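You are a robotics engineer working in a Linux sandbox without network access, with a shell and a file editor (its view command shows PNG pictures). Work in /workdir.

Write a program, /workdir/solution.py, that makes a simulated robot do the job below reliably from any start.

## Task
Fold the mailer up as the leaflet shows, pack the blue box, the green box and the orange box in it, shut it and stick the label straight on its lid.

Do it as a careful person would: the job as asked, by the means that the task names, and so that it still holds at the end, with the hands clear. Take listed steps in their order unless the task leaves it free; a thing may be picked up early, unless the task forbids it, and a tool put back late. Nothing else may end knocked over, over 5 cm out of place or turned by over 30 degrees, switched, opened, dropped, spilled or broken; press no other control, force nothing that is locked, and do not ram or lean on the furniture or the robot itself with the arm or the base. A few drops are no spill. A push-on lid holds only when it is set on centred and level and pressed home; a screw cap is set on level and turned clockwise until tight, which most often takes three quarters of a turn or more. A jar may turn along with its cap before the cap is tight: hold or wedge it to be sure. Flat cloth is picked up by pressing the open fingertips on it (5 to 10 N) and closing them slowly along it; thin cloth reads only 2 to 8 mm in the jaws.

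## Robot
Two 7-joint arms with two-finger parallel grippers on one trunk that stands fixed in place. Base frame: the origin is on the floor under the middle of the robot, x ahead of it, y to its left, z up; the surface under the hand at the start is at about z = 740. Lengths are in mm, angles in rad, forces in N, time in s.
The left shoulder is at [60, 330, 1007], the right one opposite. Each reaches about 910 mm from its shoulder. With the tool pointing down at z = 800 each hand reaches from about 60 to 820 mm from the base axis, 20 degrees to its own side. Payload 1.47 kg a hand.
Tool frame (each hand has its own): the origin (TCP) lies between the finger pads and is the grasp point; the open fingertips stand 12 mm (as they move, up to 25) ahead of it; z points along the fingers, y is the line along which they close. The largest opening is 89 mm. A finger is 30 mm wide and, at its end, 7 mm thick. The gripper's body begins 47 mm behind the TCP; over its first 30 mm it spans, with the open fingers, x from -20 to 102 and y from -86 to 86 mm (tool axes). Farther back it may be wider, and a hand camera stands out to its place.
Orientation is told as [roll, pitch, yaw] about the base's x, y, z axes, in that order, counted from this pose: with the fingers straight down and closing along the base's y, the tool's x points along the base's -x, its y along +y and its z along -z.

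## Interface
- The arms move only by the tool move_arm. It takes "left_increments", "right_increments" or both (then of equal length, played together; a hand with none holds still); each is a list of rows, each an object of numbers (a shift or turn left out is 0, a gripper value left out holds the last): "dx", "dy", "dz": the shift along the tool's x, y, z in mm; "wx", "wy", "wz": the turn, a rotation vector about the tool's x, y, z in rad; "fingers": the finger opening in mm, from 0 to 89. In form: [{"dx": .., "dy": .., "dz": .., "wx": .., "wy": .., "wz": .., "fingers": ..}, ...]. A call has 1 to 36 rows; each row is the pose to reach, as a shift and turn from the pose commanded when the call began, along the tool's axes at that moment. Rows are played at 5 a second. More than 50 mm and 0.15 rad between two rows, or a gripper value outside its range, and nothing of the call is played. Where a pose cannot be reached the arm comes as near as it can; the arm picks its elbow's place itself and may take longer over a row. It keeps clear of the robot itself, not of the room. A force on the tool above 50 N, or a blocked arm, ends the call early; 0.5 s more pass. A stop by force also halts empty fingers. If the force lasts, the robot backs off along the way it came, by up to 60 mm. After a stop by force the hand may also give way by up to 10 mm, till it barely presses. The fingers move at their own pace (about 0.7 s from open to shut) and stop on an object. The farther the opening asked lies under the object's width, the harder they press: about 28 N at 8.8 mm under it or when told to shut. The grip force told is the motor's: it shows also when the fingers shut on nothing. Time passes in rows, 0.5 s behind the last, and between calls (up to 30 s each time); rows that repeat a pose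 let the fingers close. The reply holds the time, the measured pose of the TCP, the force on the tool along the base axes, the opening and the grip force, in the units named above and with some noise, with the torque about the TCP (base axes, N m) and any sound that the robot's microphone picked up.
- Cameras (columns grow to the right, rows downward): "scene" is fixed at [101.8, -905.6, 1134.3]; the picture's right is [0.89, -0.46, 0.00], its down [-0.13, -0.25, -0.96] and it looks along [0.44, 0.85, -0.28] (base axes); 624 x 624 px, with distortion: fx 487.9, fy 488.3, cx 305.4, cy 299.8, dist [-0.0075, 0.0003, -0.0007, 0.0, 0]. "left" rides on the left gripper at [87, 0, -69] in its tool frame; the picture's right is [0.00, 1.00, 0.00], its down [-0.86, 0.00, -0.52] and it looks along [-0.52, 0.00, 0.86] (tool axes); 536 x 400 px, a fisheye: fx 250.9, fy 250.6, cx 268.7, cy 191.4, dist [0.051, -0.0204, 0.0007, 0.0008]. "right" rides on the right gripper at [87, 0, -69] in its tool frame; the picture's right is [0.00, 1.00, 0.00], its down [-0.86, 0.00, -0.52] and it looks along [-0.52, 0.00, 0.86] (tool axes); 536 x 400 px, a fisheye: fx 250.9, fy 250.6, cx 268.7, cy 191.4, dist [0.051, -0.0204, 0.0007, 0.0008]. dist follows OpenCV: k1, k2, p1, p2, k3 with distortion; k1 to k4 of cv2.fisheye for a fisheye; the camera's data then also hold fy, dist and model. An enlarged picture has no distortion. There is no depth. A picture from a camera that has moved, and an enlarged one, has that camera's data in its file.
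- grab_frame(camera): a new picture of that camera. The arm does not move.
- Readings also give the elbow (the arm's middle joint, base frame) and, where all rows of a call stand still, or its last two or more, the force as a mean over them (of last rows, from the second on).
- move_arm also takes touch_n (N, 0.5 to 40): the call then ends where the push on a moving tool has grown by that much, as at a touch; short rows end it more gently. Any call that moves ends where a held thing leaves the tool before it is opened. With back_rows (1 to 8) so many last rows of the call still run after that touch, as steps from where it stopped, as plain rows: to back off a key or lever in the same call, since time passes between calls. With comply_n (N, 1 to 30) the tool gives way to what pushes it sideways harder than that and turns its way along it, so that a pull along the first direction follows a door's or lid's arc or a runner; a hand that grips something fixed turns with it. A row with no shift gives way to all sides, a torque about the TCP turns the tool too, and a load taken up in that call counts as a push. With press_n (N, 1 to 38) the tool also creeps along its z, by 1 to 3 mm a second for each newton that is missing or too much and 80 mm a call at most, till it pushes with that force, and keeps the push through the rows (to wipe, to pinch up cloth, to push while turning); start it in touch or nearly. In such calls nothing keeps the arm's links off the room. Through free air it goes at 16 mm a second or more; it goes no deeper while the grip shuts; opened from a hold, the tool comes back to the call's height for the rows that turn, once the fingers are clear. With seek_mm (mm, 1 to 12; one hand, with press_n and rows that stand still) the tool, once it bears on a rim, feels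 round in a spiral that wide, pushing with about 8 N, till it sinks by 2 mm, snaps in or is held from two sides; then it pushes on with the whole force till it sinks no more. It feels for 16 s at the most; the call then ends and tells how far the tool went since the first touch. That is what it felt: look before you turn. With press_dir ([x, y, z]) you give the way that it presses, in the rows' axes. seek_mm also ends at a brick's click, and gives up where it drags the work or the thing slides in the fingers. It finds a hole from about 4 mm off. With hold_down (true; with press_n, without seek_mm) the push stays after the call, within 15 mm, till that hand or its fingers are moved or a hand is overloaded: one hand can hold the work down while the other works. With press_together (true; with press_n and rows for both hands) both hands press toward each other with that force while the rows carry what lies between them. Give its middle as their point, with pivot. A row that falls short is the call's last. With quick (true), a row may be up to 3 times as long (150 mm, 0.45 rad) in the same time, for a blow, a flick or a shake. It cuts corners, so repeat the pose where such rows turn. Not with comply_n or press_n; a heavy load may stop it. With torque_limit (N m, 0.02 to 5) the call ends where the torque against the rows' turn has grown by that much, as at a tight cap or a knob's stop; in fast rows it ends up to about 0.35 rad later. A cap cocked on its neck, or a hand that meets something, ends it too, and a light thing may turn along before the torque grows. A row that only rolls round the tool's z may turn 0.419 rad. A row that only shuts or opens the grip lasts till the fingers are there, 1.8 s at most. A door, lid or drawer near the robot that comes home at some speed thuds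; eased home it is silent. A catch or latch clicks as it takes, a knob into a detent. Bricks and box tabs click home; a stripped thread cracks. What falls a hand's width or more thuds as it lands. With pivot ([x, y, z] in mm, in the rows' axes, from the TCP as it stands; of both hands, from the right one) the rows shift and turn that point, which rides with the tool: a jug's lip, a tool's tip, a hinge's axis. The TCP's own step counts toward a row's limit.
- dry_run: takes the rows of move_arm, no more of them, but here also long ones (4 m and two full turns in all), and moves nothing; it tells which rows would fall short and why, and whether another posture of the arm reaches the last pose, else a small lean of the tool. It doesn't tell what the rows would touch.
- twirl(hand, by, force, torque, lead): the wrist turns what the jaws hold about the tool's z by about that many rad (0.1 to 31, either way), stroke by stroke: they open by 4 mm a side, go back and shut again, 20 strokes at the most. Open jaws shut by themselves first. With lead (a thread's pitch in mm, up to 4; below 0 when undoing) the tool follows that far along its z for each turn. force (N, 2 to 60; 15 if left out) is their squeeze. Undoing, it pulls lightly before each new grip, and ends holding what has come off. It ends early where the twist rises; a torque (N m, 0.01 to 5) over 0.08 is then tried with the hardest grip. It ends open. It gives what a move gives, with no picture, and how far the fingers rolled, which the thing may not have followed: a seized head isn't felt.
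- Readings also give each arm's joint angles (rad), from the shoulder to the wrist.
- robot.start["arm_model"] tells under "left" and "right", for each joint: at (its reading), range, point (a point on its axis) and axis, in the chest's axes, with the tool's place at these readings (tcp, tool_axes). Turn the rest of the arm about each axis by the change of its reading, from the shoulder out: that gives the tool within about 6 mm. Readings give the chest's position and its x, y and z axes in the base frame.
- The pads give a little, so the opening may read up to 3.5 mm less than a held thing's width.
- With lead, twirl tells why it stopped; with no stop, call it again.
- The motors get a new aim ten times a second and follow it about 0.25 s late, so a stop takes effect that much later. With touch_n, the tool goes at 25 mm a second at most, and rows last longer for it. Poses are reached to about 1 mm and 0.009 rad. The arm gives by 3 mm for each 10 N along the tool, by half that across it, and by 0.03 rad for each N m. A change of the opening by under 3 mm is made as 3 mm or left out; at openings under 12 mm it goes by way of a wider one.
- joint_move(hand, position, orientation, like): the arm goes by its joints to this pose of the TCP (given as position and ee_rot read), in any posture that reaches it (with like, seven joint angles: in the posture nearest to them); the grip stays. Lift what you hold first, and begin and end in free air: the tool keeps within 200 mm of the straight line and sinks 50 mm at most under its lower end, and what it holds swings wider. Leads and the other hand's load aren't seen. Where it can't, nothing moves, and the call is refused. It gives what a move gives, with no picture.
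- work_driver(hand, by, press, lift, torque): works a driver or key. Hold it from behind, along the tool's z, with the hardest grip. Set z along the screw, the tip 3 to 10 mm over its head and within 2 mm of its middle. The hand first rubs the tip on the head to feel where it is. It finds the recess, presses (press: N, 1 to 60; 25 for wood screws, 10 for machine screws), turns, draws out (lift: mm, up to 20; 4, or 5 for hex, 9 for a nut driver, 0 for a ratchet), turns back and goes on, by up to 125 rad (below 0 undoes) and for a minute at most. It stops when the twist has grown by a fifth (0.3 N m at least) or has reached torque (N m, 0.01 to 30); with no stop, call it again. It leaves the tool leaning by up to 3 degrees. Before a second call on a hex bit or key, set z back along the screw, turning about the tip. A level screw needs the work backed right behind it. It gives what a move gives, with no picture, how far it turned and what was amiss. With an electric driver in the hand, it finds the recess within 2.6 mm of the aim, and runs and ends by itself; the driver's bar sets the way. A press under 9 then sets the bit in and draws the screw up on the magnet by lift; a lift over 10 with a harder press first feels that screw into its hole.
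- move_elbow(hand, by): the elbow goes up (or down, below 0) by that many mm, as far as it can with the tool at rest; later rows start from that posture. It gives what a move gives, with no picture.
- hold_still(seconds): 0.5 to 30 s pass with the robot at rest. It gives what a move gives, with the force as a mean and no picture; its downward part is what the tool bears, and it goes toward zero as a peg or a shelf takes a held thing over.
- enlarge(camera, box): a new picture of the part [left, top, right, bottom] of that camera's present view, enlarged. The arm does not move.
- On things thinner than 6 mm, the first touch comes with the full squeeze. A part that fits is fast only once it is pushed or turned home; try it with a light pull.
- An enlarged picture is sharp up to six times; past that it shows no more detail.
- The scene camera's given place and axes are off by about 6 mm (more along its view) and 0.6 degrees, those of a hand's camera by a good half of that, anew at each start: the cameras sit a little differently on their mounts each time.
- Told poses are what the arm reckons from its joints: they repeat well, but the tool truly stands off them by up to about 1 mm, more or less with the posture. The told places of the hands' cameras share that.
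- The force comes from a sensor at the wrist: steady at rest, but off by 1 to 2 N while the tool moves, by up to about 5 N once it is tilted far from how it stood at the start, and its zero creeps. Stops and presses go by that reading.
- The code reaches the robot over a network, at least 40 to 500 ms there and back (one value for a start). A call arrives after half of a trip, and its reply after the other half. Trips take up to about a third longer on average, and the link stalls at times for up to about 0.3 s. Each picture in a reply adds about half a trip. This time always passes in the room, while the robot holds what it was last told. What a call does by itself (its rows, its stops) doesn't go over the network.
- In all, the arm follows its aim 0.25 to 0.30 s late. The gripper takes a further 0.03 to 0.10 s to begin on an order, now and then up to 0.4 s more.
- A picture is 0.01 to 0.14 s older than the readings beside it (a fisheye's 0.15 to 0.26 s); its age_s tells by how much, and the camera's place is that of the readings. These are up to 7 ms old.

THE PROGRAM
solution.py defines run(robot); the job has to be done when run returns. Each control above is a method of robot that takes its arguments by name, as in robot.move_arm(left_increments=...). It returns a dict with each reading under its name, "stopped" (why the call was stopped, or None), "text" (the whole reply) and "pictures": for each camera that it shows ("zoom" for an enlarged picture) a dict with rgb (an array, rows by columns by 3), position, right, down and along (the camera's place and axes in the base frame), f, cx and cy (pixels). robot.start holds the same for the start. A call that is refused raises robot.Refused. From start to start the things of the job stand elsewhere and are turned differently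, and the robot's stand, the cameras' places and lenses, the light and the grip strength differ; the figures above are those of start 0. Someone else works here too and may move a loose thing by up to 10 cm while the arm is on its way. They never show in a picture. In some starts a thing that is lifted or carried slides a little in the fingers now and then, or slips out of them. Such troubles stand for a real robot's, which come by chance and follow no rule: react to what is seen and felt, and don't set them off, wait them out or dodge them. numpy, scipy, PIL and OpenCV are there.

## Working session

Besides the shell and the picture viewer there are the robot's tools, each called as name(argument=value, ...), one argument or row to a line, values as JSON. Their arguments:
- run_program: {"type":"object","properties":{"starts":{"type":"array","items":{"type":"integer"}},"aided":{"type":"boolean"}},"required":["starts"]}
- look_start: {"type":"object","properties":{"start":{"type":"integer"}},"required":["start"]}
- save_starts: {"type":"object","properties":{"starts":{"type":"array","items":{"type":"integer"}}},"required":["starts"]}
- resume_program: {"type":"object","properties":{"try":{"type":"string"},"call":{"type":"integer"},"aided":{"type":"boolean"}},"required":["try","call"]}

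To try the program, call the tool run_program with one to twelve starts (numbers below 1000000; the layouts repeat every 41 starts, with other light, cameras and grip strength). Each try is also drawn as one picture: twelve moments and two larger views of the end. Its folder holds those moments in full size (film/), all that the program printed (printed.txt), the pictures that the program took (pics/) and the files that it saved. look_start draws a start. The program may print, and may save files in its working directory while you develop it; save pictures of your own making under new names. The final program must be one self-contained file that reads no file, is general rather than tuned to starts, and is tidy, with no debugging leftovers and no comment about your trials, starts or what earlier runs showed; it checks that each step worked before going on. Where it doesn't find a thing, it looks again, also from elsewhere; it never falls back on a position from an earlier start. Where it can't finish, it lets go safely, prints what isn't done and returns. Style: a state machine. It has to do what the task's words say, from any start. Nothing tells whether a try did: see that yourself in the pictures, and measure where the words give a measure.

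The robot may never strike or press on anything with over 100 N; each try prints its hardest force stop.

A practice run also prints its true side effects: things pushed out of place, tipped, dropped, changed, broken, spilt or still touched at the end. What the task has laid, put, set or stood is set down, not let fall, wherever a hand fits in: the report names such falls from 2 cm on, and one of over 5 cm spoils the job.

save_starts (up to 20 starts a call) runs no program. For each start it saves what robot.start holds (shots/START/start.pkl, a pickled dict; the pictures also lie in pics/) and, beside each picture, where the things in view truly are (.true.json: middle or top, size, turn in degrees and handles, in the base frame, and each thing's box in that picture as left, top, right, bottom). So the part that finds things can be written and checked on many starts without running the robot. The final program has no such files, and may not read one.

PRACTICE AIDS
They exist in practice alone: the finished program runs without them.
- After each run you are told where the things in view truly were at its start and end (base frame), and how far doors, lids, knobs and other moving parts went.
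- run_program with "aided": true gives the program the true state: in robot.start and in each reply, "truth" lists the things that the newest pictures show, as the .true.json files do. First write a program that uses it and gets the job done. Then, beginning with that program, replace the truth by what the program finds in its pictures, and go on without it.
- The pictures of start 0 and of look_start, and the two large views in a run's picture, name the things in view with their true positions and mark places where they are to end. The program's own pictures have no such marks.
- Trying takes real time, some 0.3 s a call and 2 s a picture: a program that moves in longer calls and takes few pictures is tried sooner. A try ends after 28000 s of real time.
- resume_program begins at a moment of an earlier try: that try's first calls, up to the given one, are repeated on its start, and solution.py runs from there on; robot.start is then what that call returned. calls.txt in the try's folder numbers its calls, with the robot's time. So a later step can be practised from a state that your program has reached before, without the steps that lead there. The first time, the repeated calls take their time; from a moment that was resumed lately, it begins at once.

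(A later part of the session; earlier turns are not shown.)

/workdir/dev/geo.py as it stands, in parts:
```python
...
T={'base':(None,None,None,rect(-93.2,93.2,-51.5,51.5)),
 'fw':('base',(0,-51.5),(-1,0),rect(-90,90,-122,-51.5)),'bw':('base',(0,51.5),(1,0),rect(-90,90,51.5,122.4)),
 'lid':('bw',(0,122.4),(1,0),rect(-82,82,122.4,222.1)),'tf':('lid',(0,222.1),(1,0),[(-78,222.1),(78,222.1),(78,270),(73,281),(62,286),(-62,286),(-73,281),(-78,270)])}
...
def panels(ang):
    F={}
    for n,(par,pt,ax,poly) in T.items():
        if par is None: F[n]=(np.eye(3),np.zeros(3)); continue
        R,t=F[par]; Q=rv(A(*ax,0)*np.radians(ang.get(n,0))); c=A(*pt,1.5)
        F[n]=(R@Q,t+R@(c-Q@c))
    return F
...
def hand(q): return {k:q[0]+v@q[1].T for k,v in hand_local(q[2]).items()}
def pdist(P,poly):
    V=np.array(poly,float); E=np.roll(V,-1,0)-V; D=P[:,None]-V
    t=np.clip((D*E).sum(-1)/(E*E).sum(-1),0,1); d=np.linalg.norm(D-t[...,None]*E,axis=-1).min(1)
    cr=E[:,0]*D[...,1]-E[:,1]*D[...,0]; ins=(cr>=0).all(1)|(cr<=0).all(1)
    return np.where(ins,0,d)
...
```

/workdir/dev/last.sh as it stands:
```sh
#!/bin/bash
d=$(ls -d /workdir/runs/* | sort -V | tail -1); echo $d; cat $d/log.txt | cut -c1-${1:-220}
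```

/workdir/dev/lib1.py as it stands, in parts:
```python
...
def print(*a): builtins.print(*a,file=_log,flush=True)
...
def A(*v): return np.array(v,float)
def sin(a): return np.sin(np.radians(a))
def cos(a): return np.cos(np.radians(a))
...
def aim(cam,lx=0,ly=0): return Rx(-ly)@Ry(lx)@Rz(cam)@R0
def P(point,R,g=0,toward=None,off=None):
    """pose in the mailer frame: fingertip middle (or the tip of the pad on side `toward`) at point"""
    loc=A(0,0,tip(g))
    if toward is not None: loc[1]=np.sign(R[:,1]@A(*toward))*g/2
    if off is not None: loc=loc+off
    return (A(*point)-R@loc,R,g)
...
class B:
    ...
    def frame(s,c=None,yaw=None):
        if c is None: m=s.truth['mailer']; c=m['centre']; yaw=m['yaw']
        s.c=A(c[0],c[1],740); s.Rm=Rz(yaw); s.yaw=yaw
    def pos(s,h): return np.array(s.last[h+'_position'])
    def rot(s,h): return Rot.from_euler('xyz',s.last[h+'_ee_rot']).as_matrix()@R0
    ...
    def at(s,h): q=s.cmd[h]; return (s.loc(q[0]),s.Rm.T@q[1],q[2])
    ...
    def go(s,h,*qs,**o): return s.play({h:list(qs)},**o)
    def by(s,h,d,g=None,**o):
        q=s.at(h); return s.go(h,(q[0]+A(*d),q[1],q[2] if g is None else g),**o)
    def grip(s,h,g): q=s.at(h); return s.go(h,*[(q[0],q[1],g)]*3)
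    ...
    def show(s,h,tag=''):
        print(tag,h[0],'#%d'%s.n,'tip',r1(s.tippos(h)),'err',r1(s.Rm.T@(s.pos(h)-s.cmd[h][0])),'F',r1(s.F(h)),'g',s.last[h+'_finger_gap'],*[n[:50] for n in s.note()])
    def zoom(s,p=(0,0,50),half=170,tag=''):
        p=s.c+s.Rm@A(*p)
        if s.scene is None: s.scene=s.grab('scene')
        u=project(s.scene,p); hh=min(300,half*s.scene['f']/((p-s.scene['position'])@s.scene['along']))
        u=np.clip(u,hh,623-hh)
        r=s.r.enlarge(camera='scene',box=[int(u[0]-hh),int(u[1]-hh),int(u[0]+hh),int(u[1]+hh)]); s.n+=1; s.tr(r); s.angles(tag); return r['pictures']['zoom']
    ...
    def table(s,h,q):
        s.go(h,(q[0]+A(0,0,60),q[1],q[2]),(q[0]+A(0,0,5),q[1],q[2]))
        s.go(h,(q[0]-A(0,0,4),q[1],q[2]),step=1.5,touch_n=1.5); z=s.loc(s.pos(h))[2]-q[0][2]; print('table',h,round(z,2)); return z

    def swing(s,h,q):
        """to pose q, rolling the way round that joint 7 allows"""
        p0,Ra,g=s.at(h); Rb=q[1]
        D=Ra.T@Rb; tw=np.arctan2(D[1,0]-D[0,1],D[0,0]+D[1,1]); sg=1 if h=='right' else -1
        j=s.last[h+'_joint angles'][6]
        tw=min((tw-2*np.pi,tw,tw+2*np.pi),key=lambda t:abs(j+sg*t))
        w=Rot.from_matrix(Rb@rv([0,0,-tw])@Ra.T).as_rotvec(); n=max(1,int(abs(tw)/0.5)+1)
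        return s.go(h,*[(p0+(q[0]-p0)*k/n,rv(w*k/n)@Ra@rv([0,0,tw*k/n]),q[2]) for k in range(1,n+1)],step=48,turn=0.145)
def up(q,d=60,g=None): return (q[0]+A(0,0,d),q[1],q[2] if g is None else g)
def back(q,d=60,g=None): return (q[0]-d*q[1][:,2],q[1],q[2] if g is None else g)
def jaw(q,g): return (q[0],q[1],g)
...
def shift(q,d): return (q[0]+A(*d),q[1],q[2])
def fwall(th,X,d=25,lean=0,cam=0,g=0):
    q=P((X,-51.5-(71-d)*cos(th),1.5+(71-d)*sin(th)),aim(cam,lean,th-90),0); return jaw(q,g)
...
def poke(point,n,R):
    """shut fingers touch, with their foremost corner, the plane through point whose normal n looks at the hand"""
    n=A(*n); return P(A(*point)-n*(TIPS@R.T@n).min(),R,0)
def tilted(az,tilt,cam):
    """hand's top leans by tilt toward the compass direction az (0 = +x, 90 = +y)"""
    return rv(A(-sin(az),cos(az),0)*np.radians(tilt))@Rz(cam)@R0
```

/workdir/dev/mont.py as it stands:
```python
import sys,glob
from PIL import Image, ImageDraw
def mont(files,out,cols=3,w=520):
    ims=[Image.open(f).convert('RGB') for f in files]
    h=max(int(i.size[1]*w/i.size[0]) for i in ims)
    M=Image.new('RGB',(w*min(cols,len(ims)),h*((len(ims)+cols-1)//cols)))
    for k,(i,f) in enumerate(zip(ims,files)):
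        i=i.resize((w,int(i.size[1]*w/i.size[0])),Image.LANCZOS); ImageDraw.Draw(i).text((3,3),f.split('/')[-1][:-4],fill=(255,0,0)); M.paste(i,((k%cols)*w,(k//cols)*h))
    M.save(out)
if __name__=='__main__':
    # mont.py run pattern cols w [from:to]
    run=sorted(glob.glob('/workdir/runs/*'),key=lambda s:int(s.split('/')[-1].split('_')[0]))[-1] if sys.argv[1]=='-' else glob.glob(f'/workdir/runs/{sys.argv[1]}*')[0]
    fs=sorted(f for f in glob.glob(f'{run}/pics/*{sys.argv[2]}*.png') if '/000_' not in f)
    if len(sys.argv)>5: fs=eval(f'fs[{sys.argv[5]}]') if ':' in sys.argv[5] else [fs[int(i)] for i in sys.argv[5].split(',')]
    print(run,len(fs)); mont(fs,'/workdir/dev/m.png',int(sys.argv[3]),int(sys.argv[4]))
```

View /workdir/dev/o.png

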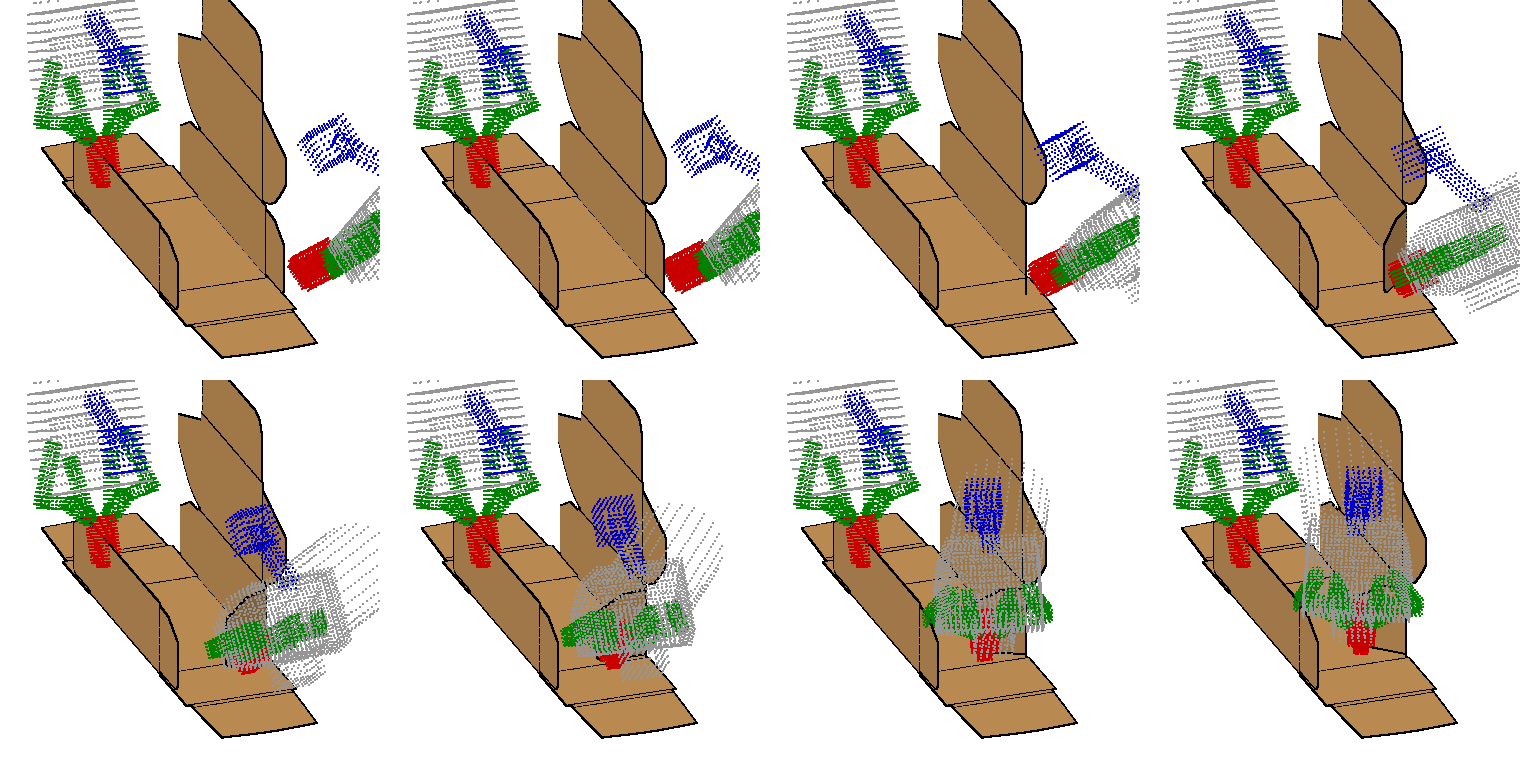

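```bash
cd /workdir/dev; cat >> geo.py <<'E'
from scipy.spatial import cKDTree
def cloud(ang,skip=()):
    out=[]
    for n,(R,t) in panels(ang).items():
        if n in skip: continue
        V=np.array(T[n][3],float); g=np.stack(np.meshgrid(*[np.arange(V[:,i].min(),V[:,i].max()+.1,3) for i in (0,1)]),-1).reshape(-1,2); g=g[pdist(g,V)==0]
        g=np.vstack([g]+[np.linspace(a,b,40) for a,b in zip(V,np.roll(V,-1,0))])
        out.append(np.c_[g,np.full(len(g),1.5)]@R.T+t)
    return np.vstack(out)
def room(q,tree,parts=('kn','body','box','cam','wrist')):
    H=hand(q); Pn=np.vstack([H[k][::3] for k in parts])
    return min(tree.query(Pn,distance_upper_bound=31.5)[0].min()-1.5,Pn[:,2].min(),30)
E
cat > t2.py <<'E'
from geo import *
def ear(al,sy,R,r=38,z=17):
    u=A(cos(al),-sy*sin(al),0); n=A(sin(al),sy*cos(al),0)
    return poke(A(90,51.5*sy,z)+r*u+1.5*n,n,R)
hold=fwall(65,-55,25,-25,180); hp=np.vstack(list(hand(hold).values()))
for al in (0,20,45,70,90,115,135):
    ang=dict(fw=65,bw=90,rbe=al); tree=cKDTree(np.vstack([cloud(ang),hp])); out=[]
    for cam in (45,90,135):
        res=[(round(room(ear(al,1,tilted(az,ti,cam)),tree)),az,ti) for az in range(-75,76,15) for ti in (10,20,30,40,45,50)]
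        out.append((cam,sorted(res)[::-1][:3]))
    print(al,out)
E
time python3 t2.py
```

```text
0 [(45, [(20, 75, 50), (20, 0, 50), (18, 0, 45)]), (90, [(25, 45, 45), (24, 45, 50), (23, 45, 40)]), (135, [(24, 75, 45), (20, 60, 45), (18, 75, 50)])]
20 [(45, [(22, 15, 50), (22, 0, 45), (21, 0, 50)]), (90, [(24, 45, 50), (23, 45, 45), (18, 45, 40)]), (135, [(16, 0, 45), (15, 15, 50), (14, 75, 50)])]
45 [(45, [(22, 15, 50), (16, 15, 45), (15, 30, 40)]), (90, [(18, 60, 50), (17, -30, 45), (14, -15, 45)]), (135, [(17, 15, 50), (13, 0, 45), (12, 15, 45)])]
70 [(45, [(14, 30, 50), (14, -30, 45), (13, -15, 50)]), (90, [(19, -15, 40), (18, -15, 45), (16, -30, 45)]), (135, [(14, 15, 50), (12, -15, 40), (12, -30, 40)])]
90 [(45, [(19, -30, 45), (17, -30, 40), (13, -45, 30)]), (90, [(17, -45, 45), (16, -15, 45), (16, -45, 40)]), (135, [(15, -30, 30), (13, -45, 30), (12, -30, 40)])]
115 [(45, [(15, -45, 30), (14, -30, 40), (10, -30, 45)]), (90, [(17, -45, 45), (17, -45, 40), (17, -60, 40)]), (135, [(18, -45, 30), (14, -60, 20), (13, -75, 20)])]
135 [(45, [(14, -30, 45), (13, -45, 30), (11, -30, 40)]), (90, [(17, -45, 45), (17, -60, 40), (14, -75, 30)]), (135, [(12, -30, 40), (12, -75, 20), (11, -60, 20)])]
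real	0m5.060s
user	0m5.112s
sys	0m0.084s
```

```bash
cd /workdir; cat > dev/s1.py <<'E'
def press(b,h,q,n,pull=(0,0,0)):
    b.go(h,up(q,5)); q=b.at(h)
    b.go(h,*[q]*3,*[shift(q,A(*pull)*k/3) for k in (1,2,3,3)],press_n=n,press_dir=(0,0,-1),hold_down=True); b.show(h,'hold')
def unpress(b,h,d=60):
    q=b.at(h); b.go(h,up(q,18),step=9); b.cmd[h]=(b.pos(h),b.rot(h),q[2]); b.k[h]=0; b.by(h,(0,0,d))
def front(b):
    X=32; G=70; L=71
    def pose(th,tilt,slide,pre,z=0,g=G):
        return P((X,-51.5-(L-pre)*cos(th)+slide*sin(tilt),z+(L-pre)*sin(th)-slide*cos(tilt)),aim(0,0,-tilt),g,(0,-1,0))
    b.swing('right',up(pose(0,3.5,0,-6),120))
    q=P((15,15,12),aim(180,-35,15),0)
    b.swing('left',up(q,120)); press(b,'left',q,26,(2,-9,0))
    z=b.table('right',pose(0,3.5,0,-6))-0.5
    b.go('right',pose(0,3.5,0,-6,z)); b.go('right',pose(0,3.5,0,10,z),step=3); b.show('right','pre')
    b.go('right',*[pose(th,3.5+th/4,0,10,z) for th in range(2,25,2)],*[pose(*a,z) for a in ((30,12,0,9),(40,16,0,7),(50,20,0,6),(60,24,0,6),(68,26,0,6),(68,26,20,6))],step=4); b.show('right','slid')
    q=fwall(68,X); n=A(0,sin(68),cos(68))
    b.go('right',*[jaw(shift(q,n*max(0,g/2-1.5)),g) for g in (60,50,40,30,20,10,0,0,0)]); b.show('right','grip')
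    unpress(b,'left'); b.go('left',P((-150,150,150),aim(180,-10),70))
    b.go('right',*[fwall(t,X) for t in (*range(72,95,4),*range(90,49,-5))]); b.show('right','50')
    b.grip('right',40); b.go('right',back(b.at('right'),50)); b.zoom((0,0,40),170)
def backwall(b):
    q=P((180,0,13),aim(0,45),0); b.go('right',up(q,100)); press(b,'right',q,22,(-5,4,0))
    X=-30; G=70; L=234.5
    def pose(ph,tilt,pre,z=0,g=G): return P((X,51.5+(L-pre)*cos(ph),z+(L-pre)*sin(ph)),aim(180,0,tilt),g,(0,1,0))
    z=b.table('left',pose(0,3.5,-7))-0.5
    b.go('left',pose(0,3.5,-7,z)); b.go('left',pose(0,3.5,5,z),step=3); b.show('left','pre')
    path=lambda ph:pose(ph,np.interp(ph,(0,70,135),(3.5,18,0)),np.interp(ph,(0,20,70,95),(5,12,12,25)),z)
    for a,e,s in ((1,11,1),(12,31,2),(33,70,3),(72,101,4),(105,136,5)):
        b.go('left',*[path(p) for p in range(a,e,s)]); b.show('left',e); b.zoom((0,60,90),210)
    b.go('left',*[path(p) for p in range(130,84,-5)]); b.go('left',up(path(85),50)); b.zoom((0,60,90),210)
    def pk(th,r=55): n=A(0,sin(th),-cos(th)); return poke(A(-20,51.5+r*cos(th),1.5+r*sin(th))+1.5*n,n,aim(180,0,np.interp(th,(60,90,145),(55,40,-5))))
    b.go('left',shift(jaw(up(path(85),50),0),(0,100,0)),shift(pk(55),(0,60,60)),pk(55)); b.show('left'); b.zoom((0,60,90),210)
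    b.go('left',*[pk(t) for t in range(60,136,5)]); b.show('left',135); b.zoom((0,0,60),170)
    for t in (140,145,150): b.go('left',pk(t),pk(t)); b.show('left',t); b.zoom((0,0,60),170)
    b.go('left',*[pk(t) for t in range(145,64,-8)]); b.zoom((0,60,90),210)
E
cat > dev/e5.py <<'E'
def run(robot):
    b=B(robot); b.frame(); front(b); backwall(b)
E
cat dev/lib1.py dev/s1.py dev/e5.py > solution.py
```

```text
(no output)
```

run_program(
  starts=[12],
  aided=true,
)

```text
start 12: the program ran to its end; ended at 84 s after 49 calls; force stops 0; side effects: sp mailer right inner is still touched; picture: runs/023_start12/film.png
truly, at the start (base frame, mm): mailer middle [434.0, 20.0, 741.0], turned -87.0 degrees; blue box middle [360.0, 339.0, 748.0], turned -10.0 degrees; mailer inside top [438.0, 20.0, 743.0], turned -87.0 degrees; green box middle [389.0, 405.0, 748.0], turned 3.0 degrees; orange box middle [527.0, 235.0, 748.0], turned -66.0 degrees; label middle [474.0, -331.0, 800.0], turned -63.0 degrees; mailer left inner wall middle [422.0, 225.0, 741.0], turned to -0.0 degrees (shut 90.0, open 0.0); mailer left wall top middle [424.0, 187.0, 741.0], turned to -0.0 degrees (shut 90.0, open 0.0); mailer left outer wall middle [427.0, 149.0, 741.0], turned to -0.0 degrees (shut 90.0, open 0.0); mailer left back ear middle [513.0, 137.0, 741.0], turned to 0.0 degrees (shut 90.0, open 0.0); mailer left front ear middle [342.0, 128.0, 741.0], turned to -0.0 degrees (shut 90.0, open 0.0); mailer left lid wing middle [599.0, 137.0, 741.0], turned to 0.0 degrees (shut 90.0, open 0.0); mailer right front ear middle [354.0, -98.0, 741.0], turned to -0.0 degrees (shut 90.0, open 0.0); mailer right outer wall middle [441.0, -109.0, 741.0], turned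 to -0.0 degrees (shut 90.0, open 0.0); mailer back wall middle [521.0, 25.0, 741.0], turned to -0.0 degrees (shut 90.0, open 0.0); mailer front wall middle [347.0, 15.0, 741.0], turned to 0.0 degrees (shut 90.0, open 0.0)
truly, at the end (base frame, mm): mailer middle [431.0, 20.0, 742.0], turned -86.0 degrees; blue box middle [360.0, 339.0, 748.0], turned -10.0 degrees; mailer inside top [435.0, 20.0, 744.0], turned -86.0 degrees; green box middle [389.0, 405.0, 748.0], turned 3.0 degrees; orange box middle [527.0, 235.0, 748.0], turned -66.0 degrees; label middle [474.0, -331.0, 800.0], turned -63.0 degrees; mailer right inner wall middle [445.0, -185.0, 741.0], turned to 1.0 degrees (shut 90.0, open 0.0); mailer right wall top middle [443.0, -148.0, 741.0], turned to -0.2 degrees (shut 90.0, open 0.0); mailer right outer wall middle [440.0, -109.0, 742.0], turned to -0.7 degrees (shut 90.0, open 0.0); mailer back wall middle [518.0, 26.0, 742.0], turned to -0.7 degrees (shut 90.0, open 0.0); mailer lid middle [603.0, 32.0, 743.0], turned to 2.3 degrees (shut 90.0, open 0.0); mailer right front ear middle [362.0, -98.0, 765.0], turned to 0.0 degrees (shut 90.0, open 0.0); mailer left back ear middle [509.0, 138.0, 742.0], turned to 0.0 degrees (shut 90.0, open 0.0); mailer right back ear middle [524.0, -87.0, 742.0], turned to 0.2 degrees (shut 90.0, open 0.0); mailer left lid wing middle [595.0, 139.0, 743.0], turned to 0.0 degrees (shut 90.0, open 0.0); label feeder middle [517.0, -309.0, 775.0], turned -63.0 degrees
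truly, parts that move: mailer left inner wall turns from 90 (shut) to 0 (open) degrees: -0 at the start, -0 to -0 on the way, -0 at the end; mailer left wall top turns from 90 (shut) to 0 (open) degrees: -0 at the start, -0 to -0 on the way, -0 at the end; mailer left outer wall turns from 90 (shut) to 0 (open) degrees: -0 at the start, -0.2 to -0 on the way, -0.2 at the end; mailer left back ear turns from 90 (shut) to 0 (open) degrees: 0 at the start, 0 to 0.1 on the way, 0 at the end; mailer left front ear turns from 90 (shut) to 0 (open) degrees: -0 at the start, -0 to -0 on the way, 0 at the end; mailer left lid wing turns from 90 (shut) to 0 (open) degrees: 0 at the start, 0 to 0 on the way, 0 at the end; mailer right front ear turns from 90 (shut) to 0 (open) degrees: -0 at the start, -0 to -0 on the way, 0 at the end; mailer right outer wall turns from 90 (shut) to 0 (open) degrees: -0 at the start, -0.9 to 0.1 on the way, -0.7 at the end
```

```bash
cd /workdir; dev/last.sh; python3 dev/mont.py - zoom 5 300
```

```text
/workdir/runs/023_start12
hold l #4 tip [15.3, 15.3, 11.0] err [0.0, 0.0, 0.0] F [-6.1, 2.7, 24.6] g 0.0
table right 0.12
pre r #8 tip [32.3, -85.3, 1.7] err [0.2, -7.4, -0.9] F [1.8, -10.8, 5.1] g 73.0
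slid r #9 tip [32.0, -37.9, 56.8] err [0.0, -2.1, -0.6] F [-0.4, -3.4, 0.2] g 70.7
grip r #10 tip [32.6, -68.3, 43.3] err [0.6, 0.2, -0.7] F [1.0, 0.5, -0.1] g 2.9
OFF #11 left [-9.0, -2.1, -15.3] [0.3, 0.9, -0.5] [0.674, 0.429, -0.206, 2.173, 1.166, 0.81, -1.901]
50 r #14 tip [32.0, -80.8, 36.6] err [0.0, 0.0, 0.0] F [0.2, -0.2, 0.2] g 2.9
   @  #17 fw=42 ([434.0, 19.0, 741.0], -87.0, 0)
hold r #20 tip [177.1, 3.2, 11.9] err [0.0, 0.0, 0.0] F [7.2, -7.6, 21.7] g 0.0
table left 0.72
pre l #24 tip [-33.7, 249.4, 2.4] err [-3.6, 3.2, -0.1] F [-1.6, 5.8, 0.7] g 70.7
11 l #25 tip [-35.1, 243.8, 42.7] err [-4.9, 4.3, -0.5] F [-3.4, 7.5, 0.5] g 71.0
   @  #26 lid=7 riw=1 rwt=-1 tf=4 ([431.0, 20.0, 742.0], -86.0, 0)
31 l #27 tip [-30.3, 210.8, 117.0] err [0.0, 0.0, 0.0] F [0.1, 0.1, 0.1] g 69.4
   @  #28 bw=-1 lid=2 riw=1 row=-1 ([431.0, 20.0, 743.0], -86.0, 0)
70 l #29 tip [-30.2, 97.0, 218.4] err [-0.1, -0.4, -0.1] F [-0.3, 0.2, 0.5] g 69.4
   @  #30 bw=-1 fw=42 lid=2 riw=1 row=-1 ([431.0, 20.0, 742.0], -86.0, 0)
101 l #31 tip [-30.0, -19.2, 213.0] err [-0.1, 0.1, 0.5] F [-0.4, 0.0, 0.3] g 69.4
   @  #32 fw=42 riw=1 row=-1 ([431.0, 20.0, 742.0], -86.0, 0)
136 l #33 tip [-29.7, -131.5, 149.2] err [0.2, 0.2, 0.7] F [0.1, 0.1, 0.3] g 69.4
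   @  #34 fw=42 riw=1 ([431.0, 20.0, 742.0], -86.0, 0)
   @  #37 fw=42 lid=2 riw=1 ([431.0, 20.0, 742.0], -86.0, 0)
NOTE #38 left [36.1, 10.0, 191.9] [1.6, -31.0, 0.3] [0.438, 1.063, -0.236, 0.342, 0.403, 2.122, -1.086] ['left hand out of reach, approached as far as the arm can: row 5 (row 5: the arm is stretched; short by 16.0 mm and
 l #38 tip [-28.0, 138.3, 224.1] err [0.0, 0.0, 0.0] F [-0.4, 0.1, 0.1] g 0.0 left hand out of reach, approached as far as the a
   @  #39 fw=42 lid=2 riw=1 ([431.0, 20.0, 742.0], -86.0, 0)
NOTE #40 left [119.4, 14.6, 139.9] [-1.6, 27.0, -0.1] [0.408, 1.089, -0.105, 0.422, 0.337, 2.108, -1.08] ['left hand out of reach, approached as far as the arm can: row 2 (row 2: the arm is stretched; short by 37.0 mm an
135 l #40 tip [-28.2, 125.7, 187.4] err [0.0, 0.0, 0.0] F [-0.5, -0.2, 0.4] g 0.0 left hand out of reach, approached as far as the a
   @  #41 fw=42 lid=2 riw=1 ([431.0, 20.0, 742.0], -86.0, 0)
140 l #42 tip [-19.8, 12.8, 41.5] err [0.0, 0.0, 0.0] F [-0.3, 0.2, 0.1] g 0.0
   @  #43 fw=42 riw=1 ([431.0, 20.0, 742.0], -86.0, 0)
145 l #44 tip [-20.2, 10.0, 37.1] err [-0.1, 0.3, -0.1] F [-0.2, -0.2, 0.2] g 0.0
   @  #45 fw=42 riw=1 ([431.0, 20.0, 742.0], -86.0, 0)
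150 l #46 tip [-20.3, 6.4, 33.2] err [-0.2, 0.1, -0.0] F [0.0, 0.0, 0.0] g 0.0
   @  #47 fw=42 riw=1 ([431.0, 20.0, 742.0], -86.0, 0)
NOTE #48 left [-11.9, -0.6, 8.0] [-0.1, -5.9, -0.3] [0.417, 1.218, -0.079, 0.661, 0.41, 2.011, -1.136] ['left hand out of reach, approached as far as the arm can: row 10 (row 10: the arm is stretched; short by 4.0 mm and
   @  #49 lid=2 riw=1 ([431.0, 20.0, 742.0], -86.0, 0)
/workdir/runs/023_start12 13
```

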